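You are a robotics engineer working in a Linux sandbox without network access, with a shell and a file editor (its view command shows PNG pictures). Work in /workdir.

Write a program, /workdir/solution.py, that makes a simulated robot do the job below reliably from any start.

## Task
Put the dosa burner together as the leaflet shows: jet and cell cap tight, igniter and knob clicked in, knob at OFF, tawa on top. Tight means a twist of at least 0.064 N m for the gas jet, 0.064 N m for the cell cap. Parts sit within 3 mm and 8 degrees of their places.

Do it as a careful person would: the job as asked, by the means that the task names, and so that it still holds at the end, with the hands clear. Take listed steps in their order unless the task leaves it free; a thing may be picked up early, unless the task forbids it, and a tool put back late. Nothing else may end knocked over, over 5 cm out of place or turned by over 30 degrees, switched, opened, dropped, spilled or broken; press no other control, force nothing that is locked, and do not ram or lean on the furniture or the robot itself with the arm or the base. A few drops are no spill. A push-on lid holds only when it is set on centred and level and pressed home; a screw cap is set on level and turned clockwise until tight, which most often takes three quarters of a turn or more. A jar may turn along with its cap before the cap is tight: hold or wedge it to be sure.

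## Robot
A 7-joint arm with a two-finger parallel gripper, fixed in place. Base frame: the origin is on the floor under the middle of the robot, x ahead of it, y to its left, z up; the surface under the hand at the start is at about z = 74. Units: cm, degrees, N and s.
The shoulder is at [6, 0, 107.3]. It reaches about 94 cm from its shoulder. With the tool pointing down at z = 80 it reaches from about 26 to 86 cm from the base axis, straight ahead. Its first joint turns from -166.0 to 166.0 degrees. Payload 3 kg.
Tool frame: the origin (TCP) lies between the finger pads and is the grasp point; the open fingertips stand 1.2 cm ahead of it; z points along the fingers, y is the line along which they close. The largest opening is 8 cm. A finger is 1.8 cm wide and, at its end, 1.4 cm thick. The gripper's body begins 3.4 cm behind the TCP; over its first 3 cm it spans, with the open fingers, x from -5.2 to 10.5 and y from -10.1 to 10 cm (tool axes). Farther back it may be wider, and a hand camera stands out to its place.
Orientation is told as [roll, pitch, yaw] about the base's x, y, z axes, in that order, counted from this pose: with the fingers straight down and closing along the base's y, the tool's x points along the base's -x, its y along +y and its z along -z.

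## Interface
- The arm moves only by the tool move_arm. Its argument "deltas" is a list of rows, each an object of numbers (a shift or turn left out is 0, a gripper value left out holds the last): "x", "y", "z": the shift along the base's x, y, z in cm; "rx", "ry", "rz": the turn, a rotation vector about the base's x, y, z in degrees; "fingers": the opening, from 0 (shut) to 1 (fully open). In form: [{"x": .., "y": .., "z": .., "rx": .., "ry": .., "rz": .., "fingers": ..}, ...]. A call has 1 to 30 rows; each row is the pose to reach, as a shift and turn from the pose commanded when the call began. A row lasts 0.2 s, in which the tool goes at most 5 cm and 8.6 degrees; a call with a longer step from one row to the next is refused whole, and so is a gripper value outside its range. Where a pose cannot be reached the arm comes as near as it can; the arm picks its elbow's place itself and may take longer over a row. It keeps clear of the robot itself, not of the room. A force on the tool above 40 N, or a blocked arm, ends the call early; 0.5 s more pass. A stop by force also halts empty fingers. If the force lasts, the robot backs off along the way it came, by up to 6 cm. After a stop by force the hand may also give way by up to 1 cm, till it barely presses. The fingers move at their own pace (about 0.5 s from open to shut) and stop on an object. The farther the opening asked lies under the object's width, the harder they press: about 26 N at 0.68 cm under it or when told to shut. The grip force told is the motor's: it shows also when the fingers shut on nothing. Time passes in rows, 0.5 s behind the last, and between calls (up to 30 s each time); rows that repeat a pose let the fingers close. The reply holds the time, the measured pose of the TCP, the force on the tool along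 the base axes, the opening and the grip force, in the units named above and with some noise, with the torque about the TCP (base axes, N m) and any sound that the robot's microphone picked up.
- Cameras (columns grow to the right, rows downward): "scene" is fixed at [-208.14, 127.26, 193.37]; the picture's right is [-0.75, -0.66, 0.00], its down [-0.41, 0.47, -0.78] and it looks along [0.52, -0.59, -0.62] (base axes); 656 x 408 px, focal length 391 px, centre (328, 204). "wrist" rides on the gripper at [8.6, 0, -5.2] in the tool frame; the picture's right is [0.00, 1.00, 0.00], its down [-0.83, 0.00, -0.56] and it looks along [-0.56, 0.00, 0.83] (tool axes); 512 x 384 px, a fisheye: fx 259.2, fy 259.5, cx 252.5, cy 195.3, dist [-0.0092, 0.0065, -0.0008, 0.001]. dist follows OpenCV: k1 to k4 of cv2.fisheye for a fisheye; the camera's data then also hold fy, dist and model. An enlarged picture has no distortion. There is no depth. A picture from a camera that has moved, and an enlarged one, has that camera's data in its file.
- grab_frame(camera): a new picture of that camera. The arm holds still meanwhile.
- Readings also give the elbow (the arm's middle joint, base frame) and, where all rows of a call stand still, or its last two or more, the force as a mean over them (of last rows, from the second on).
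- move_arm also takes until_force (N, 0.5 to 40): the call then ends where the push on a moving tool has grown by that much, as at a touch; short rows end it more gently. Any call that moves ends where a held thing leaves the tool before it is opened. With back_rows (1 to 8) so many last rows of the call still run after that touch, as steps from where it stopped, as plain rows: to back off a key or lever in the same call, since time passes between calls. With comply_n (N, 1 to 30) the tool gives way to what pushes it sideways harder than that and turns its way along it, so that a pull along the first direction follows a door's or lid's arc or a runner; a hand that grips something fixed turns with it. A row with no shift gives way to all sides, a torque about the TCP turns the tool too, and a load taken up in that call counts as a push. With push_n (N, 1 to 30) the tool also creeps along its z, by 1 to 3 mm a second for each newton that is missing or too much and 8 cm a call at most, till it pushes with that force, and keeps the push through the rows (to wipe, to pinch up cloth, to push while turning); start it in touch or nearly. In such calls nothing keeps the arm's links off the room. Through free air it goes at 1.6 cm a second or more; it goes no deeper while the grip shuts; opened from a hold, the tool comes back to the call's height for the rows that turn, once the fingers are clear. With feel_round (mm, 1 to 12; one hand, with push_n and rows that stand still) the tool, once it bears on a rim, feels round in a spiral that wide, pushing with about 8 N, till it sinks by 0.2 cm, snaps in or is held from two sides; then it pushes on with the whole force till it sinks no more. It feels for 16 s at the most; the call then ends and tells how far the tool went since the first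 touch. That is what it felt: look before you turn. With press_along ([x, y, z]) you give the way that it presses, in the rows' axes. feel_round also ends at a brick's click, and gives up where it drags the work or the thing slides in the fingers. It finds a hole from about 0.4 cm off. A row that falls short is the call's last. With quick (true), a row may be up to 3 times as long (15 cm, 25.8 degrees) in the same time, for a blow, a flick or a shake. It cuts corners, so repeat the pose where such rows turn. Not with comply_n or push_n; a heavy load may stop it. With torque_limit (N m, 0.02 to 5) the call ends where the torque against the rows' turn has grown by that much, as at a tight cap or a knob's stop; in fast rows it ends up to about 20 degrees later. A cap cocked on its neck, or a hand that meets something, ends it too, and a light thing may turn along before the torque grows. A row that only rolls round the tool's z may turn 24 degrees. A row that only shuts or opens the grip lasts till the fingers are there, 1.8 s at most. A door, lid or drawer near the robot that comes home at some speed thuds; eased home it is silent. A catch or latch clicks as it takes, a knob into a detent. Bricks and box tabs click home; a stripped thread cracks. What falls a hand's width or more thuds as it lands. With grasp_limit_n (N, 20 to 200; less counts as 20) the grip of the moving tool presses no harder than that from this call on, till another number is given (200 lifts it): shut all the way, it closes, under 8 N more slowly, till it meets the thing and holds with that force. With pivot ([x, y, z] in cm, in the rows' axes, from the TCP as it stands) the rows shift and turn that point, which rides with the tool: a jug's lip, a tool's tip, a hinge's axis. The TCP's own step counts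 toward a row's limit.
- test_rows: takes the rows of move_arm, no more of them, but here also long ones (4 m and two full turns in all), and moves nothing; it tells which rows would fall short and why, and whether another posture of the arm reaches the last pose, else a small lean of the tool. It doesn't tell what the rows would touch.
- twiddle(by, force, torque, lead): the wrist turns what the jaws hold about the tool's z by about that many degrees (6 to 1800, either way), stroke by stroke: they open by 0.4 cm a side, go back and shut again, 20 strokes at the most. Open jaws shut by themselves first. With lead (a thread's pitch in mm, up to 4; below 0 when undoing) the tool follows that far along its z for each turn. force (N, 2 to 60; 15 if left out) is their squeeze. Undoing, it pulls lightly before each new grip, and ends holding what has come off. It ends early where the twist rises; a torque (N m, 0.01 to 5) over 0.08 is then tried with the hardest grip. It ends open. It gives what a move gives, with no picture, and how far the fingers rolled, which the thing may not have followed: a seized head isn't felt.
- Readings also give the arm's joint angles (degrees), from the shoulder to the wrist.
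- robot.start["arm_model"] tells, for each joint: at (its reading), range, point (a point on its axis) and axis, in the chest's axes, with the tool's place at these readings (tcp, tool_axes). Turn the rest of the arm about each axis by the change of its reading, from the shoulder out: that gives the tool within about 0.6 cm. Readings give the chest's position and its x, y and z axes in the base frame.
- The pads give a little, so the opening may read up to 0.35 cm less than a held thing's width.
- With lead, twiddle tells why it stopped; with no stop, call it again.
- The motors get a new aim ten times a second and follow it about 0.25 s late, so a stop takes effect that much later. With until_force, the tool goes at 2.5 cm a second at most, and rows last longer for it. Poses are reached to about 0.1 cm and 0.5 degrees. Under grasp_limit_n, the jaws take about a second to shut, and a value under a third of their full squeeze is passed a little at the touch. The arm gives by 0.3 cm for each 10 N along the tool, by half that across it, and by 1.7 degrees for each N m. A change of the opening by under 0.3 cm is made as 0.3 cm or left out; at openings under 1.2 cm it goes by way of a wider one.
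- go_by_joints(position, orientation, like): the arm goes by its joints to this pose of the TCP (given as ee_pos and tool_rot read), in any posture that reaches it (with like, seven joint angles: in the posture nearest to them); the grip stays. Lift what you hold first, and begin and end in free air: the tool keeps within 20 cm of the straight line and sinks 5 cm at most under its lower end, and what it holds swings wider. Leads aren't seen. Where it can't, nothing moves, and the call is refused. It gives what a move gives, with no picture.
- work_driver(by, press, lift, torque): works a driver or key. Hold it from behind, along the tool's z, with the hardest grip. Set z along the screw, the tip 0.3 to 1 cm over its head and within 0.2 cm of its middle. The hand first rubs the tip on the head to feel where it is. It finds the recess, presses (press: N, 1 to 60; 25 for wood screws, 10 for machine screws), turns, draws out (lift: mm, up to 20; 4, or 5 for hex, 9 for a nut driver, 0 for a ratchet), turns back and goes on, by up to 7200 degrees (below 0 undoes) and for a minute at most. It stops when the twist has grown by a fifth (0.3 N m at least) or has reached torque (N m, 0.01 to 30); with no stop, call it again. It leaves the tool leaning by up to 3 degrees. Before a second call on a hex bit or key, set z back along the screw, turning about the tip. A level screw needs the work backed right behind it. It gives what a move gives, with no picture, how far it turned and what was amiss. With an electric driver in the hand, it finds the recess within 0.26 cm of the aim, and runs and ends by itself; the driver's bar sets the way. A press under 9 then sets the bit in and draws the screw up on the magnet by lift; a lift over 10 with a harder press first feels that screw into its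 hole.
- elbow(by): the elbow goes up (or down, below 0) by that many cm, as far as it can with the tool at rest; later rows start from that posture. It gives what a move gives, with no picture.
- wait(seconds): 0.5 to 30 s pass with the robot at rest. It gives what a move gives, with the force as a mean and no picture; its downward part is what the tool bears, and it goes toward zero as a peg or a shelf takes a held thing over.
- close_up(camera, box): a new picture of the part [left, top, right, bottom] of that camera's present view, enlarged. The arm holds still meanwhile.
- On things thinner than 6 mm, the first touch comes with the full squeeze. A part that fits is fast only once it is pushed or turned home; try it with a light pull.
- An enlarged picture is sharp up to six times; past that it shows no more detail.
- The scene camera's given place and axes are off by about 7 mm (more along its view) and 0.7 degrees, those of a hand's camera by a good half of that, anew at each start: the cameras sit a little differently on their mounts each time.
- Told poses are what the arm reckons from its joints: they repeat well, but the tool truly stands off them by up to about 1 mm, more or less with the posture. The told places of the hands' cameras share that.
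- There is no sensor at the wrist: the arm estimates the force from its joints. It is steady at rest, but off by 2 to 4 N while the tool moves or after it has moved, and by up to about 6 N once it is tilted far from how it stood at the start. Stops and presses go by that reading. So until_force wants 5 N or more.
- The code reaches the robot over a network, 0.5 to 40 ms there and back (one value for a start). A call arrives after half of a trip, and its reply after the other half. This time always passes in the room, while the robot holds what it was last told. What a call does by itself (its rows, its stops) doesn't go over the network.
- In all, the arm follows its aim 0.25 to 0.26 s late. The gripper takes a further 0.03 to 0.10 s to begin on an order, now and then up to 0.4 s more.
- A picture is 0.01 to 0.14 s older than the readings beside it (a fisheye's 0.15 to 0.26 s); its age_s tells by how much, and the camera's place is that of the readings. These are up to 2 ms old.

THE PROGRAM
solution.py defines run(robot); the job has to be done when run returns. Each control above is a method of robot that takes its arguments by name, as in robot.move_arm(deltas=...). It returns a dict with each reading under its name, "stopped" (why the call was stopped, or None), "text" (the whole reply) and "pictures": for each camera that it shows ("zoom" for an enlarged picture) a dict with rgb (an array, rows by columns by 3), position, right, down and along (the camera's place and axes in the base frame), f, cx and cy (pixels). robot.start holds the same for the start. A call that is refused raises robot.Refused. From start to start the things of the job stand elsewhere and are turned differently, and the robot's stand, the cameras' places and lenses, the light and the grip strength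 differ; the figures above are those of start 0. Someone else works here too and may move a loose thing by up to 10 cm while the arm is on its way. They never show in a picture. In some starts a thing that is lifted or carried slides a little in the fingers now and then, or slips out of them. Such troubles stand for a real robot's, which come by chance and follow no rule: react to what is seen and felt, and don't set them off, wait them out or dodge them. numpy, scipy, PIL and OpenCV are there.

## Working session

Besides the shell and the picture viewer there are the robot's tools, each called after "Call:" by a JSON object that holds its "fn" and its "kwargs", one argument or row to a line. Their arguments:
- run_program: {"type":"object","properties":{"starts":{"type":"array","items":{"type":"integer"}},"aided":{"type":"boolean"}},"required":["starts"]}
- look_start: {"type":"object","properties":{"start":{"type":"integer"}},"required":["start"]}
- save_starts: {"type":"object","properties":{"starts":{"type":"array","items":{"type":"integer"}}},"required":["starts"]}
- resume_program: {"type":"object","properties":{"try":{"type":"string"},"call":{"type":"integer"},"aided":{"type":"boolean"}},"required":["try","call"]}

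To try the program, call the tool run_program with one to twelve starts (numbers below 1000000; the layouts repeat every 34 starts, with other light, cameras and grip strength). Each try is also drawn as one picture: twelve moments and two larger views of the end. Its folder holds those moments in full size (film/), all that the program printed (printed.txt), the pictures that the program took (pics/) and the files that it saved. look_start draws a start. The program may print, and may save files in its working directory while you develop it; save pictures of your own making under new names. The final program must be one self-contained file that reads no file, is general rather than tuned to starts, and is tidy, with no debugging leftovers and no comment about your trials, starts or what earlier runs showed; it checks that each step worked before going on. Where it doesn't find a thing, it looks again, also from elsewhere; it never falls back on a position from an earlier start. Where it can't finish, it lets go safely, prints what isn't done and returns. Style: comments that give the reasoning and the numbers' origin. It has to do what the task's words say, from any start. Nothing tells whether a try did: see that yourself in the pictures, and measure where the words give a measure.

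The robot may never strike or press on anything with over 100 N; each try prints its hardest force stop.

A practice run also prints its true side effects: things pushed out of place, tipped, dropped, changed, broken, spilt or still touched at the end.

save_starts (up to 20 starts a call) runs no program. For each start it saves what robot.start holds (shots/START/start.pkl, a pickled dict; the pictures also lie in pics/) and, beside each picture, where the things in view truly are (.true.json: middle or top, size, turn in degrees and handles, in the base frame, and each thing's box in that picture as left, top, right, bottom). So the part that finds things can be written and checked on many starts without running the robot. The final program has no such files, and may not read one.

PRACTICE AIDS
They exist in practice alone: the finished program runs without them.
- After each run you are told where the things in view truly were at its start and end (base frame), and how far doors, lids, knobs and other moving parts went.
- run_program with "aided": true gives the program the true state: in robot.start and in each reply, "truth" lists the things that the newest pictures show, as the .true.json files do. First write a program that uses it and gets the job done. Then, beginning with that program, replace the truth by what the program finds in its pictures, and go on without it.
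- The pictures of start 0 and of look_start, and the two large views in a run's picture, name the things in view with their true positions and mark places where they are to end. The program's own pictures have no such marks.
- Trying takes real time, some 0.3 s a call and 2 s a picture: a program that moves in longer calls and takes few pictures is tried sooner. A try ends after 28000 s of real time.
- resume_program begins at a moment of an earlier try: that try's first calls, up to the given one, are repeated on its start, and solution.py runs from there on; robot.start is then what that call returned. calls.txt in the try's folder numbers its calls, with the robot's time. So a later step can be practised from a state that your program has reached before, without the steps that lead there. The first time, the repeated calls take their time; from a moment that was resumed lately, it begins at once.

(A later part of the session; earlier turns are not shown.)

```bash
cd /workdir && cat dev/src/50_arm.py dev/src/55_room.py
```

```text
# ---------------------------------------------------------------- the arm

SHOULDER = np.array([6.0, 0.0, 107.3])
TIP = 1.2                   # the fingertips stand this far ahead of the TCP
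FULL_WIDTH = 8.0
# The wrist camera in the tool frame, as the robot's description gives it.
CAMERA = Pose((8.6, 0, -5.2), np.column_stack([(0, 1, 0), (-0.827, 0, -0.562), (-0.562, 0, 0.827)]))


class Trouble(Exception):
    """A step did not go as it should."""


class Missing(Trouble):
    """The whole table has been searched in vain."""


def azimuth(p):
    return bearing(p - SHOULDER)


def tool_pose(p, yaw, pitch=0.0):
    """Fingers down, the camera behind them as seen along yaw; pitch > 0 points them ahead."""
    return Pose(p, turn("z", yaw) @ turn("y", -pitch) @ TOOL_DOWN)


def aimed_at(spot, yaw, pitch, distance):
    """The tool pose at which the camera has a spot a little above the picture's middle, clear of the fingers."""
    return tool_pose(spot, yaw, pitch) @ Pose(-CAMERA(distance * unit((0, -0.12, 1))))


def stereo(tool, aside):
    return [tool @ Pose((0, y, 0)) for y in (-aside, aside)]


def lean_and_yaw(pose):
    """Splits a tool pose into its lean off the vertical (rotation vector) and its yaw. The yaw
    is counted so that it never crosses the last joint's stop, 225 degrees left of the arm."""
    z = pose.R[:, 2]
    lean = unit(np.cross(-UP, z)) * angle_between(-UP, z)
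    yaw = bearing(-(from_rotvec(lean).T @ pose.R)[:, 0])
    middle = azimuth(pose.p) + 45
    return lean, middle + wrap(yaw - middle)


def lean_of(pose):
    return 180 - pose.tilt


def twist_of(pose):
    return lean_and_yaw(pose)[1] - azimuth(pose.p)


def stretch(pose):
    """Distance from shoulder to wrist. By the arm model the wrist lies 20.7 behind the TCP and
    8.8 beside the tool's axis, and the elbow is straight at 71.9."""
    d = pose((0, 0, -20.7)) - SHOULDER
    along = d @ pose.R[:, 2]
    return float(np.hypot(along, np.sqrt(d @ d - along ** 2) - 8.8))


def reachable(pose):
    """The last joint allows a twist of -119 to 209 degrees; pointing down, the tool reaches in to 26."""
    return stretch(pose) < 71.0 and -100 < twist_of(pose) < 200 and np.hypot(*pose.p[:2]) > 27


def path(start, goal, speed, ease=True):
    """Poses for the rows along a straight line; speed in cm/s."""
    (lean0, yaw0), (lean1, yaw1) = lean_and_yaw(start), lean_and_yaw(goal)
    degrees = abs(yaw1 - yaw0) + np.linalg.norm(lean1 - lean0)
    rows = max(np.linalg.norm(goal.p - start.p) / (0.2 * speed), degrees / min(7.5, 0.6 * speed), 1)
    n = int(np.ceil(rows * (1.25 if ease else 1)))
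    pace = np.minimum(1, np.minimum(np.arange(n) + 0.5, n - 0.5 - np.arange(n)) / (0.2 * n)) if ease else np.ones(n)
    return [Pose(start.p + s * (goal.p - start.p),
                 from_rotvec(lean0 + s * (lean1 - lean0)) @ turn("z", yaw0 + s * (yaw1 - yaw0)) @ TOOL_DOWN)
            for s in np.cumsum(pace) / pace.sum()]


class Arm:
    """Turns goals in the base frame into calls, and keeps the latest readings."""

    def __init__(self, robot):
        self.robot = robot
        self.mount, self.tint = np.zeros(6), np.zeros(2)
        self.clicks = 0             # how many snaps the microphone has picked up
        self.read(robot.start)
        self.aim = self.tool        # the pose last commanded, from which rows count
        self.lens = self.picture().data

    def ask(self, control, **arguments):
        try:
            return getattr(self.robot, control)(**arguments)
        except self.robot.Refused as refusal:
            raise Trouble(f"{control} was refused: {refusal}") from None

    def read(self, reply):
        R = Rotation.from_euler("xyz", reply["tool_rot"], degrees=True).as_matrix() @ TOOL_DOWN
        self.tool, self.width, self.joints = Pose(reply["ee_pos"], R), reply["width"], reply["joint angles"]
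        self.clicks += any(sound in str(reply.get("heard", "")) for sound in ("snap", "click"))
        return reply

    def call(self, control, **arguments):
        """A control that leaves the arm at a pose of its own choosing."""
        reply = self.read(self.ask(control, **arguments))
        self.aim = self.tool
        return reply

    def rows(self, poses):
        return [dict(zip(("x", "y", "z", "rx", "ry", "rz"),
                         map(float, np.r_[p.p - self.aim.p, to_rotvec(p.R @ self.aim.R.T)]))) for p in poses]

    def manages(self, goal):
        """Whether the wrist's joints allow a strong lean, which only the robot can tell."""
        if lean_of(goal) < 20:
            return True
        poses = path(self.aim, goal.raised(8), 22, ease=False)[::-3][::-1] + [goal]
        return "every row is in reach" in self.ask("test_rows", deltas=self.rows(poses))["text"]

    def follow(self, poses, width=None, **options):
        """One row for each pose. Returns why the arm stopped early, or None."""
        for first in range(0, len(poses), 20):      # 20 rows stay under half a turn
            batch = poses[first:first + 20]
            rows = self.rows(batch)
            if width is not None:
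                for row in rows:
                    row["fingers"] = float(np.clip(width / FULL_WIDTH, 0, 1))
            reply = self.read(self.ask("move_arm", deltas=rows, **options))
            why = reply["stopped"] or ("the pose is out of reach" if "out of reach" in reply["text"] else None)
            self.aim = self.tool if why or "push_n" in options else batch[-1]
            if why:
                return why
        return None

    def move(self, *goals, speed=22.0, width=None):
        """Through free air, by way of all goals."""
        poses = []
        for goal in goals:
            poses += path(poses[-1] if poses else self.aim, goal, speed)
        why = self.follow(poses, width)
        if why:
            raise Trouble(f"the arm stopped on its way: {why}")

    def rise_to(self, z):
        if self.aim.p[2] < z:
            self.move(self.aim.raised(z - self.aim.p[2]))

    def wait(self, seconds=0.5):
        self.read(self.ask("wait", seconds=seconds))

    def rest(self):
        """A halt in free air. There the arm stands where it is told, so the count starts afresh."""
        self.wait()
        self.aim = self.tool

    def settle(self):
        """Lets the arm come to rest and takes out what is left of its lag."""
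        goal = self.aim
        self.wait()
        if np.linalg.norm(self.tool.p - goal.p) > 0.02 or np.linalg.norm(to_rotvec(self.tool.R @ goal.R.T)) > 0.25:
            self.aim = self.tool
            self.follow([goal] * 3)

    def lower(self, distance, force, speed=0.8):
        """Straight down till the push has grown by force. True if it did."""
        why = self.follow(path(self.aim, self.aim.raised(-distance), speed, ease=False), until_force=force)
        if why and ("left the tool" in why or "out of reach" in why):
            raise Trouble(why)
        return bool(why)

    def grip(self, width):
        self.follow([self.aim] * 3, width)

    def untangle(self):
        """Long turns and leans swing the elbow out to the side, where the joints meet their stops
        sooner. High above the table the arm goes back to a posture in one upright plane."""
        if abs(self.joints[2]) > 50 or abs(self.joints[4]) > 60:
            heading = azimuth(self.aim.p)
            high = tool_pose(SHOULDER + turn("z", heading) @ (42, 0, 5), heading)
            self.rise_to(100)
            self.move(high)
            self.call("go_by_joints", position=high.p.tolist(), orientation=[0, 0, heading],
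                      like=[heading, -20, 0, 130, 0, 60, 0])

    def picture(self):
        picture = self.ask("grab_frame", camera="wrist")["pictures"]["wrist"]
        return View(picture, self.mount, self.tool, self.width, self.tint)

    def close_up(self, points, margin):
        """An enlarged picture that holds these points and margin cm round them."""
        lens = self.lens
        camera = self.tool @ CAMERA @ Pose(self.mount[3:], from_rotvec(self.mount[:3]))
        q = camera.inv()(np.reshape(points, (-1, 3)))
        uv = np.array([lens["cx"], lens["cy"]]) + lens["f"] * fisheye_map(q, lens["dist"])
        pad = (margin * lens["f"] / np.linalg.norm(q, axis=1))[:, None]
        size = np.array(lens["rgb"].shape[1::-1])
        low, high = (uv - pad).min(0), (uv + pad).max(0)
        half = np.clip((high - low).max() / 2, 40, 180)     # 80 px give the sixfold that is still sharp
        middle = np.clip((low + high) / 2, half, size - half)
        box = [int(v) for v in np.r_[middle - half, middle + half]]
        picture = self.ask("close_up", camera="wrist", box=box)["pictures"]["zoom"]
        return View(picture, self.mount, self.tool, self.width, self.tint)


# ---------------------------------------------------------------- keeping the hand clear

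SHEET_RIM = np.array([(x, y, 0) for x in np.linspace(-SHEET_X, SHEET_X, 35) for y in (SHEET_FRONT, SHEET_BACK)] +
                     [(x, y, 0) for x in (-SHEET_X, SHEET_X) for y in np.linspace(SHEET_FRONT, SHEET_BACK, 39)])
LEAFLET = np.array([(x, LEAFLET_Y, z) for x in range(-10, 50, 2) for z in range(-6, 12, 2)])


def hand_outline(width):
    """The hand as seen from ahead: rectangles (x from, to, y from, to) and how far each reaches
    along z. A finger thickens from 1.4 at its tip to 2.7; then come the palm, the box behind it
    and the camera, all from the robot's description."""
    w = width / 2
    fingers = [(-0.9, 0.9, *sorted((s * w, s * (w + thick))), front)
               for thick, front in ((1.5, TIP), (1.75, 0.9), (2.0, 0.3), (2.3, -0.4), (2.7, -1.2)) for s in (-1, 1)]
    return np.array(fingers + [(-2.2, 2.2, -10.2, 10.2, -3.4), (-3.2, 3.2, -10.2, 10.2, -4.4),
                               (-5.2, 0, -4, 4, -4.4), (0, 10.5, -2.5, 2.5, -4.0)])


def hand_corners(width):
    return np.array([(x, y, front) for *sides, front in hand_outline(width) for x in sides[:2] for y in sides[2:]])


def clearance(tool, width, points):
    """Least distance of the points from the hand, and from its way in along the tool's z; 3 at most."""
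    q = tool.inv()(points)
    q = q[(q[:, 2] < TIP + 3) & (np.abs(q[:, 0] - 2.6) < 11) & (np.abs(q[:, 1]) < 13.5)]
    if not len(q):
        return 3.0
    box = hand_outline(width)[:, None]
    gaps = np.stack([np.maximum(box[..., 0] - q[:, 0], q[:, 0] - box[..., 1]),
                     np.maximum(box[..., 2] - q[:, 1], q[:, 1] - box[..., 3]), q[:, 2] - box[..., 4]])
    return float(min(3.0, np.min(np.linalg.norm(np.maximum(gaps, 0), axis=0) + np.minimum(gaps.max(0), 0))))


def room_for(tool, width, points):
    """Clearance of a hand that comes straight down to a pose."""
    return min(clearance(tool.raised(h), width, points) for h in ((0,) if lean_of(tool) < 3 else (0, 0.8, 2, 4)))


# Ways of doing a thing are compared by costs; 1 is about as bad as a finger that comes within 3.5 mm of something.
def posture_cost(tool):
    """An upright hand is the most accurate, and the camera was calibrated at little twist."""
    return lean_of(tool) / 45 + abs(twist_of(tool)) / 500 if reachable(tool) else np.inf


def room_cost(room):
    """Things are known to 0.2 cm, so less room than that may be a touch, and -0.2 surely is."""
    return max(0, 1 - room) + 12 * max(0, 0.35 - room) + 0.05 * (3 - room) if room > -0.2 else np.inf


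def near(points, spot, distance):
    return points[np.linalg.norm(points[:, :2] - spot[:2], axis=1) < distance]


def within(points, pose, low, high, margin=0.0):
    """Which points lie over or under the rectangle from low to high in the pose's frame."""
    q = pose.inv()(points)[..., :2]
    return np.all((q > np.subtract(low, margin)) & (q < np.add(high, margin)), axis=-1)


# ---------------------------------------------------------------- ways to take hold

MOST_LEAN = 47      # beyond this the palm meets the surface on which the fingertips stand
UPRIGHT = 35        # a part that is tilted less can be taken as if it stood


class Grasp(NamedTuple):
    held: Pose          # the part in the tool frame, once the fingers are shut
    width: float        # the opening then
    kind: tuple         # grasps of one kind can go to the same goals
    seats: bool         # whether the part can go straight into its seat
    cost: float = 0.0
    skew: float = 0.0   # degrees by which shutting turns the part
    spare: float = 1.4  # how much wider the fingers are on the way in

    def tool(self, pose):
        return pose @ self.held.inv() @ level((0, 0, 0), self.skew)

    @property
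    def opening(self):
        return min(FULL_WIDTH, self.width + self.spare + abs(self.skew) / 30)


def pinch(name, slant, tips):
    """The tool in a round part's frame, its z turned by slant from the part's -z towards its x. From
    the head or the foot the pads' corners stop short of the far end, and from the side short of the
    far flank, so that they miss the surface on which the part stands or lies."""
    s, c = np.sin(np.radians(slant)), np.cos(np.radians(slant))
    past = 0.9 * s      # how far the pads' front edge passes the axis; they are 1.8 wide
    if 45 <= slant <= 135:
        past = min(past, radius_of(name) - 0.1 - 0.9 * abs(c))
    if slant <= 45:
        z = (SIDE_TIPS.get(name, tips) if slant == 45 else tips) + 0.9 * s
    elif slant < 135:
        z = waist_of(name) - past * c / s
    else:
        z = 2 * middle_of(name)[2] - 0.12 - 0.9 * s
    return tool_pose((past, 0, z), 0, slant) @ Pose((0, 0, -TIP))


def round_grasps(name, pose, tips, width, spins=None):
    """Across a diameter. A part that lies is taken with a level line between the fingers."""
    standing = abs(wrap(pose.tilt, 180)) < UPRIGHT
    if spins is None:
        spins = bearing(pose.R.T @ -UP) + np.arange(0, 360, 7.5 if standing else 360)
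    for slant in range(0, 181, 15):
        # A screw is turned about the tool's own axis; the others go in slantwise too. A stubby part
        # that has fallen over is stood up first, as it sits too askew in the pads.
        seats = slant <= (0 if name in PITCH_MM else 45) and (pose.tilt < UPRIGHT or name in LONG + WIDE)
        for flip in (0, 180) if slant % 180 or not standing else (0,):
            tool = pinch(name, slant, tips) @ level((0, 0, 0), flip)
            for spin in spins:
                kind = (width, slant, flip, spin if name in PERIOD and seats else 0)
                yield Grasp((level((0, 0, 0), spin) @ tool).inv(), width, kind, seats)


def cramped_grasps(name, grasp):
    """For a slim part that lies close to something: off its middle, askew, or by its two ends."""
    length = 2 * middle_of(name)[2]
    for shift in (0, -0.4, 0.4):
        for skew in (0, -12, 12, -24, 24):
            yield grasp._replace(held=grasp.held.moved((shift, 0, 0)), skew=skew, cost=abs(shift) + abs(skew) / 25)
        ends = level((1.3 * shift, 0, 0), 90) @ grasp.held @ Pose(UP * waist_of(name) - middle_of(name))
        yield Grasp(ends, length - 0.1, (length, *grasp.kind), False, 1.3 + abs(shift))


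def grasps(name, pose):
    """All ways to take a part as it stands, with the fingers wide and narrow on their way in."""
    tips, width = HOLDS[name]
    if name == "tawa":
        # The round handle would let 8 N of pan swing down. Held by the flat strap, with the hand
        # leaning 8 degrees, the handle bears on the camera's housing and the pan hangs level.
        ways = [Grasp((level((12.8, 0, 0), 180) @ pinch(name, 8, tips)).inv(), width, (width, 8), True)]
    elif name == "stand":
        # One of its four arms near the inner end, so that the stand hangs nearly level.
        ways = [way._replace(held=way.held @ Pose((-4.7, 0, 0)) @ level((0, 0, 0), arm)) for arm in (45, 135, 225, 315)
                for way in round_grasps(name, pose, tips, width, (0, 180)) if way.kind[1] <= 15]
    elif name == "knob":
        ways = [way._replace(kind=way.kind[:3], seats=False, cost=0.5) for way in round_grasps(name, pose, *KNOB_BASE)]
        ways += [way for way in round_grasps(name, pose, tips, width, (90, 270)) if way.seats]      # by its bar
    else:
        ways = list(round_grasps(name, pose, tips, width))
    ways = [way for way in ways if lean_of(way.tool(pose)) < MOST_LEAN]
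    if radius_of(name) < 1.5 and abs(pose.tilt - 90) < 15:
        ways += [other for way in ways if way.kind[1] == 90 for other in cramped_grasps(name, way)]
    return ways + [way._replace(spare=0.8, cost=way.cost + 0.45) for way in ways]
```

```bash
cd /workdir && cat dev/src/60_job.py
```

```text
# ---------------------------------------------------------------- knowing where things are

class Bench:
    """What is known of the table, and the looks that keep it up to date."""

    def __init__(self, arm):
        self.arm = arm
        self.body = None
        self.doubtful = True    # the body has to be measured before it is relied on
        self.boards = []        # (pose, half size)
        self.holders = {}       # name of the part: pose of its holder
        self.loose = {}         # name: pose where the part was last seen or let go
        self.lost = {}          # name: spot near which it must be
        self.laid_out = {}      # name: pose where it was first seen
        self.fitted = {}        # name: pose in the body's frame

    # -- what stands in the way of the hand or of the camera

    def seat(self, name, yaw=None):
        pose = self.body @ level((*SEATS[name].xy, SEATS[name].home), SEATS[name].yaw)
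        return pose if yaw is None else level(pose.p, yaw)

    def landmarks(self):
        return BODY + [Placed(solid, at) for name, at in self.fitted.items() for solid in SHAPES[name]]

    def neighbours(self, name=None):
        return [(SHAPES[other], pose) for other, pose in self.loose.items() if other != name] + \
               [(HOLDERS[other], pose) for other, pose in self.holders.items()]

    def things(self, name, spot):
        """All but the named part that may hide something near the spot."""
        return [(shape, pose) for shape, pose in self.neighbours(name) if np.linalg.norm((pose.p - spot)[:2]) < 24] + \
               [(CASE + (self.landmarks() if self.over_sheet(spot, 8) else []), self.body)]

    def obstacles(self, name=None, spot=None):
        """Points on all but the named part. Round a spot on the sheet its rim is left out, as the
        fingertips are meant to come close to the sheet there."""
        rim = self.body(SHEET_RIM)
        points = np.concatenate([pose(skin_of(shape)) for shape, pose in self.neighbours(name)] +
                                [self.body(skin_of(self.landmarks()))])
        if spot is None:
            return np.r_[points, rim]
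        if spot[2] > SHEET_Z - 4 and self.over_sheet(spot):
            rim = rim[np.linalg.norm((rim - spot)[:, :2], axis=1) > 5]
        return near(np.r_[points, rim, self.body(LEAFLET)], spot, 24)

    def over_sheet(self, points, margin=0.0):
        return within(points, self.body, (-SHEET_X, SHEET_FRONT), (SHEET_X, SHEET_BACK), margin)

    def ground(self, points, margin=0.0):
        """The height of the board or the table under these points."""
        on_board = [within(points, pose, np.negative(half), half, margin) for pose, half in self.boards]
        return np.where(np.any(on_board, axis=0), BOARD_Z, TABLE_Z)

    def sunk(self, tool, width):
        """How much higher the hand has to be to stay 1 mm above sheet, boards and table."""
        corners = tool(hand_corners(width))
        floor = np.where(self.over_sheet(corners, 0.2), SHEET_Z, self.ground(corners, 0.25))
        return max(0.0, float(np.max(floor + 0.1 - corners[:, 2])))

    def resting(self, name, pose):
        """The pose with what is known of resting things put in: a part that is nearly level is level,
        and it lies on the table, a board or the sheet if it is nearly there."""
        off = wrap(pose.tilt, 90)
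        if abs(off) > 4:
            return pose
        pose = nudged(pose, np.r_[0, 0, 0, unit(np.cross(pose.R[:, 2], UP)) * off], middle_of(name))
        low = ground_under(name, pose)[2]
        in_holder = name in LONG and pose.tilt < 45
        return next((pose.raised(z - low) for z in (TABLE_Z, BOARD_Z, SHEET_Z) if abs(z - low) < 0.25 and not in_holder), pose)

    # -- getting about

    def travel(self, goal, width=None, load=None):
        """Up, across and down, no higher than it takes."""
        arm, start = self.arm, self.arm.aim
        points = self.obstacles(load and load.name)
        held = skin(load.name, load.pose) if load else np.zeros((1, 3))
        line = goal.p[:2] - start.p[:2]
        share = np.clip((points[:, :2] - start.p[:2]) @ line / (line @ line + 1e-9), 0, 1)
        aside = np.linalg.norm(points[:, :2] - start.p[:2] - share[:, None] * line, axis=1)
        top = points[aside < 3 + max(11, np.linalg.norm(held, axis=1).max()), 2].max(initial=BOARD_Z + 1.2)
        outline = np.r_[held, hand_corners(FULL_WIDTH)]
        z = top + 1.5 - min((outline @ tool.R[2]).min() for tool in [start] + path(start, goal, 22))
        ways = [pose.raised(z - pose.p[2]) for pose in (start, goal) if pose.p[2] < z]
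        if width and start.p[2] < z:
            arm.move(ways.pop(0))       # the fingers open only when they are clear
        arm.move(*ways, goal, width=width, speed=15.0 if load else 22.0)
        arm.rest()

    def viewpoint(self, name, targets, distance):
        """A tool pose from which the camera sees the targets from about this far, with few of them hidden."""
        spot = (targets.min(0) + targets.max(0)) / 2
        points, things = self.obstacles(None, spot), self.things(name, spot)
        best = np.inf, None
        for more, pitch, twist in product((0, 4, 8, 14), (0, 15, 30, -15), (0, 45, -45, 90, -90, 135, 180)):
            tool = aimed_at(spot, azimuth(spot) + twist, pitch, distance + more)
            cost = 2 * posture_cost(tool) + more / 10
            if cost < best[0] and all(reachable(side) and clearance(side, FULL_WIDTH, points) > 1.2 for side in stereo(tool, 3)):
                cost += 4 * covered(tool(CAMERA.p), targets, things).mean()
                best = min(best, (cost, tool), key=lambda b: b[0])
        if best[1] is None:
            raise Trouble("the place is out of reach")
        return best[1]

    # -- the body

    def find_body(self):
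        """Where it was last; else the hand looks round from high up, first ahead and then to both sides."""
        arm, first = self.arm, azimuth(self.arm.tool.p)
        arm.rise_to(100)
        if self.body and self.confirm_body(self.body):
            return
        for reach, aside in product((42, 56), (0, 35, -35, 70, -70)):
            heading = float(np.clip(first + aside, -150, 150))
            arm.move(tool_pose(SHOULDER + turn("z", heading) @ (reach, 0, 8), heading))
            arm.rest()
            for score, body in body_guesses(arm.picture(), self.landmarks())[:2]:
                if score > 0.35 and self.confirm_body(body):
                    return
        raise Trouble("the burner's body is not to be seen")

    def body_view(self, body, twist, pitch, distance):
        """A close-up of boss, socket, tube and stem from one side, if the arm gets there."""
        tool = aimed_at(body((0, -6, 0)), body.yaw + 90 + twist, pitch, distance)
        if not reachable(tool):
            return []
        self.arm.move(tool)
        self.arm.rest()
        return [self.arm.close_up(body([(*xy, 0) for xy in (SOCKET_XY, TUBE_XY, STEM_XY)]), 2)]

    def confirm_body(self, body):
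        """Fits the body closely. The round burner would fit at any turn, so the fittings at the front decide."""
        shape = self.landmarks()
        views = self.body_view(body, 0, 0, 27)
        body = fitted_level(views, shape, body, 1.0)
        front = TUBE + STEM + [Placed(SHAPES[name][0], at) for name, at in self.fitted.items() if at.p[1] < 0]
        if not views or support(views[0], shape, body)[0] < 0.25 or support(views[0], front, body)[0] < 0.2:
            return False
        if self.body is None:
            body = self.calibrate(views, body)
            if body is None:
                return False
        for name, pose in self.loose.items():       # what lies on it has gone along
            if pose.p[2] > SHEET_Z - 4 and self.over_sheet(pose.p):
                self.loose[name] = body @ self.body.inv() @ pose
        self.body, self.doubtful = body, False
        return True

    def calibrate(self, views, body):
        """Views from several sides give the camera's true place on its mount, since its errors turn
        with the hand and the body's do not. Returns the body's pose, or None if they do not agree."""
        for way in ((-70, 0, 22.5), (0, -25, 31), (70, 0, 22.5), (140, 0, 22.5)):
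            views += self.body_view(body, *way)

        def sights(x):
            for view in views:
                view.remount(x[3:])
            return [(view, BODY, level(body.p + (x[0], x[1], 0), body.yaw + x[2]), ()) for view in views]

        # The mount's spreads are those that the robot's description gives.
        x = adjust(sights, (1, 1, 2, 0.5, 0.5, 0.5, 0.5, 0.5, 0.9), (1, 0.8, 0.6, 0.4, 0.3, 0.2, 0.15, 0.1, 0.07, 0.05))
        if np.median([support(*sight)[0] for sight in sights(x)]) < 0.35:
            return None
        body = sights(x)[0][2]
        self.arm.mount, self.arm.tint = x[3:], tint_of(views[0], body)
        return body

    def follow_body(self, views, others):
        """Follows the body's creep under twisting and pressing, from what close-ups show of it.
        It becomes doubtful if it should show there and does not."""
        shape = self.landmarks()
        if support(views[0], shape, self.body, others)[1] > 60:
            x = adjust(lambda x: [(view, shape, self.body.moved((*x, 0)), others) for view in views],
                       (0.15, 0.15), (0.3, 0.2, 0.1, 0.07, 0.05, 0.03))
            if support(views[0], shape, self.body.moved((*x, 0)), others)[0] > 0.2:
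                self.body = self.body.moved((*x, 0))
            else:
                self.doubtful = True

    # -- looking for loose parts

    def vacant(self, name, points, piled=False):
        """Which points the part can be at: on the table round the body, short of the leaflet, and not in
        the place of another part. The stand is an open frame, and what has fallen may lie on a flat part."""
        ok = within(points, self.body, (-60, -32), (60, LEAFLET_Y))
        for other, pose in self.loose.items():
            if other != name and "stand" not in (name, other) and not (piled and (name in WIDE or other in WIDE)):
                ok &= np.linalg.norm((points - pose(middle_of(other)))[..., :2], axis=-1) > radius_of(other)
        return ok

    def spots(self, view, name, fallen=False):
        """(score, pose) of what looks like the part in a wide picture, best first."""
        grounds = (WOOD, CLOTH, IRON, ENAMEL, STEEL) if fallen else (WOOD, CLOTH)
        found = []
        for contrast, spot in patches(view, name, BOARD_Z, grounds,
                                      lambda grid: self.vacant(name, grid, fallen) & ~self.over_sheet(grid, -1.5), 4):
            sight = spot - view.camera.p        # along which it lies lower, if it is beside the boards
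            found.append((contrast, spot + sight * (self.ground(spot) - BOARD_Z) / sight[2]))
        if fallen:
            found += patches(view, name, SHEET_Z, (STEEL, ENAMEL), lambda grid: self.over_sheet(grid), 2)
        ways = flat_ways(name) if fallen else plain_ways(name)
        fits = [(contrast, identify([view], name, spot, 1.2, ways, self.things(name, spot))) for contrast, spot in found]
        return sorted(((fit.merit * np.sqrt(contrast), fit.pose) for contrast, fit in fits), key=lambda f: -f[0])

    def overview(self, x, y, distance=36):
        """A wide picture of the table round a place in the body's frame; from 36 cm a whole board fits in."""
        spot = self.body((x, y, BOARD_Z - SHEET_Z))
        self.travel(self.viewpoint(None, spot + dots(2, 0.5), distance), FULL_WIDTH)
        return self.arm.picture()

    def survey(self):
        """Both boards. The surest finds take their places first, so that none passes for another part."""
        views = []
        for x, half in BOARDS:
            view = self.overview(x, -4)
            rough = rectangles(view, BOARD_Z, WOOD, half, self.body.yaw + np.arange(-16, 17, 2), 1)
            self.boards += [(fitted_level([view], [rectangle(*half)], pose, 1.0), half) for pose in rough]
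            views.append(view)
        for least in (0.3, 0.075):
            found = [(score * (0.5 if name == "igniter" else 1), name, pose)      # any highlight is white
                     for name in SEATS if name not in self.loose
                     for view in views for score, pose in self.spots(view, name) if score > least]
            for _, name, pose in sorted(found, key=lambda f: -f[0]):
                if name not in self.loose and self.vacant(name, pose(middle_of(name))):
                    self.loose[name] = pose
        for name in SEATS:      # all of them now, as each is in the way of its neighbours
            if name not in self.loose:
                self.search(name, self.body.p)
        self.laid_out = dict(self.loose)

    def search(self, name, spot):
        """Wide pictures from ever other places, beginning at the spot, and a close look at what they show.
        Returns the close-ups, or None."""
        x, y, _ = self.body.inv()(spot)
        places = [(30, -5), (-30, -5), (0, -6), (15, -4), (-15, -4), (36, -16), (-36, -16), (24, 9), (-24, 9),
                  (45, 5), (-45, 5), (0, -22), (0, 14)]
        refuted = []
        for place in [(x, y, 26)] + sorted(places, key=lambda p: np.hypot(p[0] - x, p[1] - y)):
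            try:
                guesses = [pose for score, pose in self.spots(self.overview(*place), name, True) if score > 0.05 and
                           all(np.linalg.norm(pose.p - other.p) > 1.5 for other in refuted)]
                for guess in guesses[:2]:
                    refuted.append(guess)
                    views = self.examine(name, guess)
                    if views:
                        return views
            except Trouble as trouble:
                print(f"looking for the {name}: {trouble}")
        return None

    def locate(self, name):
        """The part's pose and two close-ups of it."""
        views = name in self.loose and self.examine(name, self.loose[name])
        views = views or self.search(name, self.lost.get(name, self.body.p))
        if not views:
            raise Missing("it is nowhere to be seen")
        return self.loose[name], views

    def lose(self, name, spot):
        self.loose.pop(name, None)
        self.lost[name] = spot

    # -- looking closely

    def examine(self, name, guess, again=True):
        """Close-ups of a guess from two places, which together tell the height. Returns them if it is there."""
        arm, self.loose[name] = self.arm, guess
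        distance = max(17, 8 + 2 * radius_of(name))
        points = skin(name, guess)
        views = []
        for tool in stereo(self.viewpoint(name, points[::len(points) // 24], distance), 3):
            self.travel(tool, FULL_WIDTH)
            views.append(arm.close_up(points, 1.8))
        wide = arm.picture()
        strength, count = support(wide, self.landmarks() + SHEET, self.body, self.neighbours())
        seated = np.linalg.norm(guess(middle_of(name)) - self.seat(name)(middle_of(name))) < 1.2
        if seated:
            self.follow_body(views, [(SHAPES[name], guess)])
        if again and (self.doubtful or count > 80 and strength < 0.15):
            self.find_body()
            return self.examine(name, self.loose[name], again=False)
        self.review(wide, name)
        fit = self.fit_near(name, views, guess, seated)
        if fit.merit < (STILL_THERE if seated else FOUND):
            self.lose(name, guess.p)
            return None
        self.loose[name] = fit.pose
        self.note_holder(name, wide)
        return views

    def fit_near(self, name, views, guess, seated):
        """The guess itself, the ways of lying flat, and if none is convincing, the ways of leaning on something."""
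        others, spot = self.things(name, guess.p), ground_under(name, guess)
        guesses = [guess] + [self.seat(name, guess.yaw).raised(h) for h in (0, 0.3, 0.6, 0.9) if seated]
        fits = [judged(views, name, refined(views, name, pose, (0.2, 0.2, 0.3, 2, 2, 3), 0.3, others), others)
                for pose in guesses]
        fits.append(identify(views, name, spot, 1.2, flat_ways(name), others))
        if likeliest_of(fits).merit < (FOUND if seated else SURE):
            fits += [identify(views, name, spot + UP * up, 1.5, leaning_ways(name), others) for up in (0, 1.2)]
        return likeliest_of(fits)

    def review(self, view, but):
        """Checks the other parts that a wide picture shows, and follows those that have been moved."""
        for name in sorted(set(self.loose) - {but}, key=radius_of, reverse=True):
            pose = self.loose[name]
            others, middle = self.things(name, pose.p), pose(middle_of(name))[None]
            if np.linalg.norm((middle - view.camera.p)[0, :2]) > 22 or not view.shows(middle, 12)[0] \
                    or covered(view.camera.p, middle, others)[0]:
                continue
            old = judged([view], name, refined([view], name, pose, (0.3, 0.3, 0.1, 0, 0, 3), 0.4, others), others).merit
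            for score, new in self.spots(view, name)[:1] if old < FOUND else []:
                if score > 0.15 and np.linalg.norm(new.p - pose.p) < 14 and judged([view], name, new, others).merit > old + 0.1:
                    self.loose[name] = new
            self.note_holder(name, view)

    def note_holder(self, name, view):
        """A long part stands in its holder or has fallen near it; the fingers must miss the holder."""
        pose = self.loose[name]
        if name in HOLDERS and name not in self.holders and name not in self.lost and pose.p[2] < SHEET_Z - 4:
            spot = Pose((*pose(middle_of(name))[:2], BOARD_Z))
            if pose.tilt > 45:
                spot = best_shift(view, HOLDERS[name], spot, 4.5, 0.1)[1]
                if support(view, HOLDERS[name], spot, [(SHAPES[name], pose)])[0] < 0.3:
                    return
            self.holders[name] = spot
```

```bash
cd /workdir && cat dev/src/70_work.py
```

```text
# ---------------------------------------------------------------- choosing a grasp and where to go with it

TURNING_SPOT = (0, -12.3, 0)    # on the sheet's front edge, where the camera can hang lower than the sheet
DETOUR = 2.0                    # the cost of laying a part there and taking it afresh


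class Load(NamedTuple):
    name: str
    pose: Pose          # in the tool frame
    width: float


def let_go_height(load):
    """The fingertips stay 0.2 above the cell's tube, so a hand that holds it low lets it go sooner."""
    tips = load.pose.inv()(hand_corners(load.width)[:8])[:, 2].min()
    return max(SEATS[load.name].let_go, 0.9 - tips) if load.name == "cell" else SEATS[load.name].let_go


def quarters(pose):
    """0 for a part that stands, 1 for one that lies, 2 for one on its head."""
    return int((pose.tilt + 40) // 90)


class Planner:
    """Goals are (cost, pose of the part)."""

    def __init__(self, bench):
        self.arm, self.bench = bench.arm, bench
        self.missed = []        # tool poses at which a grasp failed
        self.turns = []         # (name, quarters before, quarters after) of what was laid on the turning spot

    def seatings(self, load):
        """Every pose in which the part is right. The hand is judged a little higher up, as the holds
        are made to bring the fingertips close to the seat."""
        seat, step = SEATS[load.name], PERIOD[load.name][0] if load.name in PERIOD else 7.5
        return [(0, self.bench.body @ level((*seat.xy, let_go_height(load) + 0.6), seat.yaw + yaw))
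                for yaw in np.arange(0, 360, step)]

    def layings(self, load, now):
        """Poses on the turning spot for a part that is taken at the pose now. The hand leans 45 degrees
        either way, so each visit can turn the part a quarter further towards standing."""
        name, spot, goals = load.name, self.bench.body(TURNING_SPOT), []
        rights_itself = np.degrees(np.arctan2(radius_of(name), middle_of(name)[2])) - 8
        there = np.linalg.norm(ground_under(name, now) - spot) < 2.5
        for twist, pitch in product(range(-96, 200, 8), range(-45, 46, 15)):
            pose = tool_pose(spot, azimuth(spot) + twist, pitch) @ load.pose
            rest = 0 if pose.tilt < rights_itself else 90 if abs(pose.tilt - 90) < 12 else 180 if pose.tilt > 168 else None
            # The wrist manages the next lean best along a line 16 degrees to the left of the arm's.
            askew = abs(wrap(foot_bearing(pose) - azimuth(spot) - 16, 360 if name in LONG else 180)) if rest == 90 else 0
            if rest is not None and rest < now.tilt + 45 and askew < 10:
                no_gain = (there and abs(rest - now.tilt) < 20) + self.turns.count((name, quarters(now), quarters(pose)))
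                unsteady = name in LONG and rest == 0
                goals.append((DETOUR + rest / 30 + abs(pose.tilt - rest) / 20 + askew / 40 + 2 * no_gain + 8 * unsteady,
                              stood(name, pose, spot)))
        return goals

    def hand_cost(self, tool, width, points):
        """A hand that would touch the ground may stay up to 0.4 higher, where the pads still bear."""
        sunk = self.bench.sunk(tool, width)
        return 2 * sunk + room_cost(room_for(tool.raised(sunk), width, points)) if sunk < 0.4 else np.inf

    def best_goal(self, load, goals):
        points = self.bench.obstacles(load.name, goals[0][1].p) if goals else None
        options = [(cost + posture_cost(pose @ load.pose.inv()), pose) for cost, pose in goals]
        best = np.inf, None
        for cost, pose in sorted(options, key=lambda option: option[0]):
            if cost < best[0]:
                tool = pose @ load.pose.inv()
                cost += self.hand_cost(tool, load.width + 0.9, points)
                if cost < best[0] and self.arm.manages(tool):
                    best = cost, pose
        return best

    def best_grasp(self, name, pose):
        """The grasp that costs least here and at its goal together, and whether that goal is the seat."""
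        points, onward = self.bench.obstacles(name, pose.p), {}
        options = [(grasp.cost + posture_cost(grasp.tool(pose)), grasp) for grasp in grasps(name, pose)]
        best = np.inf, None, None
        for cost, grasp in sorted(options, key=lambda option: option[0]):
            if cost + onward.get(grasp.kind, (0,))[0] >= best[0]:
                continue
            tool = grasp.tool(pose)
            cost += self.hand_cost(tool, grasp.opening, points)
            cost += 1.5 * sum(np.linalg.norm(tool.p - other.p) < 1 and np.linalg.norm(to_rotvec(tool.R @ other.R.T)) < 20
                              for other in self.missed)
            if cost < best[0] and grasp.kind not in onward:
                onward[grasp.kind] = self.way_on(Load(name, grasp.held, grasp.width), grasp.seats, pose)
            if cost < best[0] and cost + onward[grasp.kind][0] < best[0] and self.arm.manages(tool):
                best = cost + onward[grasp.kind][0], grasp, onward[grasp.kind][1]
        if best[1] is None:
            raise Trouble("the hand cannot get at it")
        return best[1:]

    def way_on(self, load, seats, now):
        straight = self.best_goal(load, self.seatings(load))[0] if seats else np.inf
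        if straight < DETOUR or load.name in WIDE:
            return straight, True
        detour = self.best_goal(load, self.layings(load, now))[0]
        return min(straight, detour), straight < detour


# ---------------------------------------------------------------- putting it together

TOUCH = 6.0     # N; the force reading is off by up to 4 N on the move
TIGHT = 0.1     # N m; half as much again as the 0.064 asked, and still within the jaws' friction
PRESSES = (15, 23, 30)      # N; push fits take 5 to 25, so no harder than it takes
# How far a part may be off its seat: sideways and too high (cm), tilted and turned (degrees). The task
# allows 0.3 and 8; a third of that is kept for the error of seeing unless corrections bring no gain.
CAREFUL, ASKED = (0.2, 0.22, 5, 5), (0.3, 0.3, 8, 8)


class Job:
    def __init__(self, robot):
        self.arm = Arm(robot)
        self.bench = Bench(self.arm)
        self.planner = Planner(self.bench)
        self.load = None
        self.fast = set()       # screwed parts that are tight and clicked ones that have clicked
        self.clicks = 0         # the count of snaps when the present part was taken

    # -- taking and letting go

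    def pick(self, name, pose, views, grasp):
        arm, bench = self.arm, self.bench
        tool = grasp.tool(pose)
        # A second look from just above shows that it is still there. The tawa is too big to show from so near.
        above = 6.0 if name == "tawa" else 2.0 + skin(name, pose)[:, 2].max() - tool((0, 0, TIP))[2]
        bench.travel(tool.raised(above), grasp.opening)
        view, others = arm.close_up(skin(name, pose), 1.2), bench.things(name, pose.p)
        pose = refined([*views, view], name, pose, (0.2, 0.2, 0.2, 1, 1, 2), 0.3, others)
        if judged([view], name, pose, others).merit < STILL_THERE:
            raise Trouble("it is no longer where it was")
        pose = bench.loose[name] = bench.resting(name, pose)
        tool = grasp.tool(pose)
        goal = tool.raised(min(0.4, bench.sunk(tool, grasp.opening)))
        arm.move(goal.raised(above - 1), speed=5)
        if arm.lower(above - 1, TOUCH, 2.5):
            if arm.tool.p[2] > goal.p[2] + 0.3:
                self.planner.missed.append(tool)
                raise Trouble("a finger met something on its way down")
            arm.move(arm.aim.raised(0.15), speed=2)
        arm.settle()
        # Shutting centres the part between the fingers; along the pads it stays as it is.
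        held = grasp.held.moved(arm.tool.inv()(tool.p) * (1, 0, 1))
        arm.grip(0)
        arm.wait()
        if abs(arm.width - grasp.width) > 0.3:
            self.planner.missed.append(tool)
            shut = arm.width
            arm.grip(max(grasp.opening, shut + 0.6))
            raise Trouble(f"the fingers shut to {shut:.1f} cm, not {grasp.width:.1f}")
        self.load, self.clicks = Load(name, held, grasp.width), arm.clicks
        self.fast.discard(name)
        # What lies against the body's wall comes away from it as it rises.
        low = skin(name, pose)[skin(name, pose)[:, 2] < SHEET_Z - 1]
        walled = name != "cell" or pose.tilt > 45
        wall = min(bench.body(SHEET_RIM), key=lambda point: np.linalg.norm(point - pose.p))
        away = unit((pose(middle_of(name)) - wall) * (1, 1, 0)) if walled and bench.over_sheet(low, 0.8).any() else 0 * UP
        arm.move(arm.aim.moved(2 * UP + 1.5 * away), speed=5)

    def release(self):
        """Opens just enough to be free, and rises till the fingers are above the part."""
        arm, load = self.arm, self.load
        pose = self.bench.loose[load.name] = arm.tool @ load.pose
        self.load = None
        arm.grip(load.width + 0.9)
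        arm.rest()
        arm.move(arm.aim.raised(max(2, 2.5 + skin(load.name, pose)[:, 2].max() - arm.aim.p[2])), speed=6)

    def set_down(self, pose):
        """Lays what is held on a surface and lets go."""
        if pose is None:
            raise Trouble("the hand cannot set it down")
        self.bench.travel((pose @ self.load.pose.inv()).raised(2), load=self.load)
        self.arm.lower(2.5, TOUCH, 1.5)
        self.release()

    def put_aside(self):
        """A wide part goes back to its board, another to the turning spot, more upright if that can be."""
        load, planner = self.load, self.planner
        if load.name in WIDE:
            first = self.bench.laid_out.get(load.name, self.bench.loose[load.name])
            return self.set_down(planner.best_goal(load, [(0, level(first.p, first.yaw + yaw).raised(0.2))
                                                          for yaw in range(0, 360, 360 if load.name == "tawa" else 15)])[1])
        before = self.bench.loose[load.name]
        pose = planner.best_goal(load, planner.layings(load, before))[1]
        self.set_down(pose)
        planner.turns.append((load.name, quarters(before), quarters(pose)))

    def recover(self):
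        """After a step has failed: notes a part that has left the fingers, gets clear and frees the hand."""
        arm, bench, load = self.arm, self.bench, self.load
        arm.wait()
        arm.aim = arm.tool
        if load and arm.width < load.width - 0.35:
            bench.lose(load.name, (arm.tool @ load.pose).p)
            self.load = None
        arm.move(arm.aim.raised(4), speed=6)
        if self.load and load.name not in WIDE and bench.doubtful:
            bench.find_body()
        if self.load:
            self.put_aside()

    # -- seating

    def sight_in(self):
        """One close-up of the held part over its seat. Both are measured in the same picture,
        so what is left of the camera's error drops out."""
        arm, bench, load = self.arm, self.bench, self.load
        name, seat = load.name, SEATS[load.name]
        view = arm.close_up(np.r_[skin(name, arm.tool @ load.pose), bench.body([(*seat.xy, max(0, seat.home))])], 1.2)
        held = in_hand(view, name, load.pose)
        if held is None:
            raise Trouble("it does not show in the fingers as it should")
        self.load = load._replace(pose=held)
        bench.follow_body([view], [(SHAPES[name], arm.tool @ held)])
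        if bench.doubtful:
            raise Trouble("the body is not where it was")

    def insert(self):
        """Brings the held part down into its seat."""
        arm, bench, name = self.arm, self.bench, self.load.name
        seat = SEATS[name]
        goal = self.planner.best_goal(self.load, self.planner.seatings(self.load))[1]
        if goal is None:
            raise Trouble("the hand cannot bring it to its seat like this")
        yaw = (bench.body.inv() @ goal).yaw

        def tool_at(height):
            return bench.body @ level((*seat.xy, height), yaw) @ self.load.pose.inv()

        def foot():
            return (arm.tool @ self.load.pose).p[2] - SHEET_Z

        bench.travel(tool_at(seat.entry + 1.2), load=self.load)
        for _ in range(3):
            if name != "tawa":      # its handle blinds the camera
                self.sight_in()
            # A part is screwed on about the tool's own axis, and between strokes the jaws must find it again.
            held = self.load.pose
            if name in PITCH_MM and (held.tilt < 176.5 or abs(held.p[0]) > 0.15 or held.p[2] > TIP + HOLDS[name][0] + 0.35):
                raise Trouble("it sits too askew in the fingers to be screwed on")
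            depth = let_go_height(self.load)
            arm.move(tool_at(seat.entry + 0.5), speed=3)
            arm.settle()
            touched = arm.lower(seat.entry + 0.5 - depth + (0 if name in LONG else 0.5), TOUCH)
            if touched and foot() > (seat.entry + depth) / 2 and name not in (*PITCH_MM, "stand", "tawa"):
                arm.follow([arm.aim] * 5, push_n=9, feel_round=2, press_along=[0, 0, -1])
                arm.wait()
            if foot() < max(depth + 0.4, seat.entry - 0.3) or name == "tawa":
                return
            arm.move(arm.aim.raised(seat.entry + 1.2 - foot()), speed=3)
            arm.rest()
        raise Trouble("it does not go in")

    def reach_round(self, name, pose, yaw):
        """Brings the open fingers round a part that stands on its thread or stem."""
        tips, width = HOLDS[name]
        tool = tool_pose(self.bench.seat(name).p * (1, 1, 0) + UP * (pose.p[2] + tips + TIP), yaw)
        self.bench.travel(tool.raised(3), width + 1.2)
        if self.arm.lower(3, TOUCH, 2):
            raise Trouble("a finger met something on its way down")

    def tighten(self, name):
        """With the fingers round a screwed part: clockwise till the twist rises. That takes about three
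        turns, so a rise that comes sooner has to come twice."""
        arm, turned = self.arm, 0
        self.load, self.bench.loose[name] = None, self.bench.seat(name)
        if name in self.fast:       # tight yet not down: it is cocked and has to start again
            self.fast.remove(name)
            arm.call("twiddle", by=-720, force=30, lead=-PITCH_MM[name])
        for _ in range(8):          # whole turns keep the wrist off its stop
            reply = arm.call("twiddle", by=360, force=15, torque=TIGHT, lead=PITCH_MM[name])
            turned += reply["fingers rolled"]
            if reply["stopped"] and (turned > 900 or reply["fingers rolled"] < 45):
                break
        arm.move(arm.aim.raised(6), speed=6, width=HOLDS[name][1] + 1.4)
        if "twist" not in (reply["stopped"] or ""):
            raise Trouble("it does not get tight")
        self.fast.add(name)

    def press(self, name, pose):
        """Presses a part home with the fingertips. The igniter's electrode passes between them."""
        arm, (height, opening) = self.arm, CLICKED[name]
        tool = tool_pose(pose(UP * height) + UP * TIP, self.bench.body.yaw + 90)
        self.bench.travel(tool.raised(2), opening)
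        arm.move(tool.raised(0.9), speed=4)
        arm.settle()
        if not arm.lower(1.5, TOUCH):
            raise Trouble("the fingers found nothing to press")
        before = arm.clicks
        for force in PRESSES:
            if arm.clicks == before:
                arm.follow([arm.aim] * 6, push_n=force)
        arm.move(arm.aim.raised(4), speed=5)
        arm.rest()
        if arm.clicks == self.clicks:
            raise Trouble("it does not click")
        self.fast.add(name)

    def turn_off(self, pose):
        """Turns the knob on its stem till its mark is at OFF."""
        arm, bench = self.arm, self.bench
        self.reach_round("knob", pose, pose.yaw + 90)
        arm.grip(0)
        arm.follow(path(arm.aim, tool_pose(arm.aim.p, bench.body.yaw + 90), 4), torque_limit=0.3)
        arm.grip(HOLDS["knob"][1] + 1.2)
        arm.move(arm.aim.raised(4), speed=6)
        bench.loose["knob"] = bench.seat("knob")

    # -- the steps

    def faults(self, name, pose):
        """How far a part is off its seat: sideways and too high (cm), tilted and turned (degrees)."""
        seat, at = SEATS[name], self.bench.body.inv() @ pose
        turned = abs(wrap(at.yaw - seat.yaw, PERIOD[name][0])) if name in PERIOD else 0
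        return np.array([np.linalg.norm(at(middle_of(name))[:2] - seat.xy), at.p[2] - seat.home, at.tilt, turned])

    def advance(self, name, tolerance):
        """Looks at the part and takes it one step further. True once it is seen to be right."""
        bench = self.bench
        pose, views = bench.locate(name)
        off = self.faults(name, pose)
        if np.all(off < tolerance) and (name in self.fast or name not in (*PITCH_MM, *CLICKED)):
            bench.fitted[name] = level((*SEATS[name].xy, SEATS[name].home), wrap(pose.yaw - bench.body.yaw))
            del bench.loose[name]
            return True
        # What is fast is never pulled at: the body would come along.
        fast = name in self.fast and off[0] < 1 and off[2] < 20
        if name == "knob" and fast and off[3] > tolerance[3]:
            self.turn_off(pose)
        elif name in CLICKED and (fast or np.all(off < (0.35, 0.5, 10, 8))):
            self.press(name, pose)
        elif name in PITCH_MM and (fast or np.all(off < (0.25, 0.75, 6, 1))):
            self.reach_round(name, pose, bench.body.yaw + 90)
            self.tighten(name)
        else:
            self.carry(name, bench.resting(name, pose), views)
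        return False

    def carry(self, name, pose, views):
        """From where it is to its seat, or to the turning spot if it has to be taken afresh."""
        grasp, to_seat = self.planner.best_grasp(name, pose)
        self.pick(name, pose, views, grasp)
        if not to_seat:
            return self.put_aside()
        self.insert()
        if name in PITCH_MM:
            return self.tighten(name)
        self.release()
        self.bench.loose[name] = self.bench.seat(name, self.bench.loose[name].yaw)

    def fit(self, name):
        """One step of the leaflet. A part on its head takes five goes, which leaves room for mishaps."""
        failed = False
        for go in range(16):
            try:
                if failed:
                    self.recover()
                self.arm.untangle()
                if self.bench.doubtful:
                    self.bench.find_body()
                failed = False
                if self.advance(name, CAREFUL if go < 5 else ASKED):
                    return True
            except Trouble as trouble:
                print(f"{name}: {trouble}")
                if isinstance(trouble, Missing):
                    break
                failed = True
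        return False

    def leave(self):
        """Whatever has happened, the hand ends empty and well above the table."""
        try:
            if self.load:
                self.recover()
        except Trouble:
            if self.load:       # straight down onto whatever is there
                self.arm.lower(self.arm.aim.p[2] - TABLE_Z, TOUCH, 2.5)
                self.release()
        self.arm.rise_to(108)


def run(robot):
    job = Job(robot)
    try:
        job.bench.find_body()
        job.bench.survey()
        all(job.fit(name) for name in SEATS)        # each part needs those before it
    except Trouble as trouble:
        print(trouble)
    try:
        job.leave()
    except Trouble as trouble:
        print(f"leaving: {trouble}")
    missing = [name for name in SEATS if name not in job.bench.fitted]
    print(f"not done: {', '.join(missing)}" if missing else "the burner is assembled")
```

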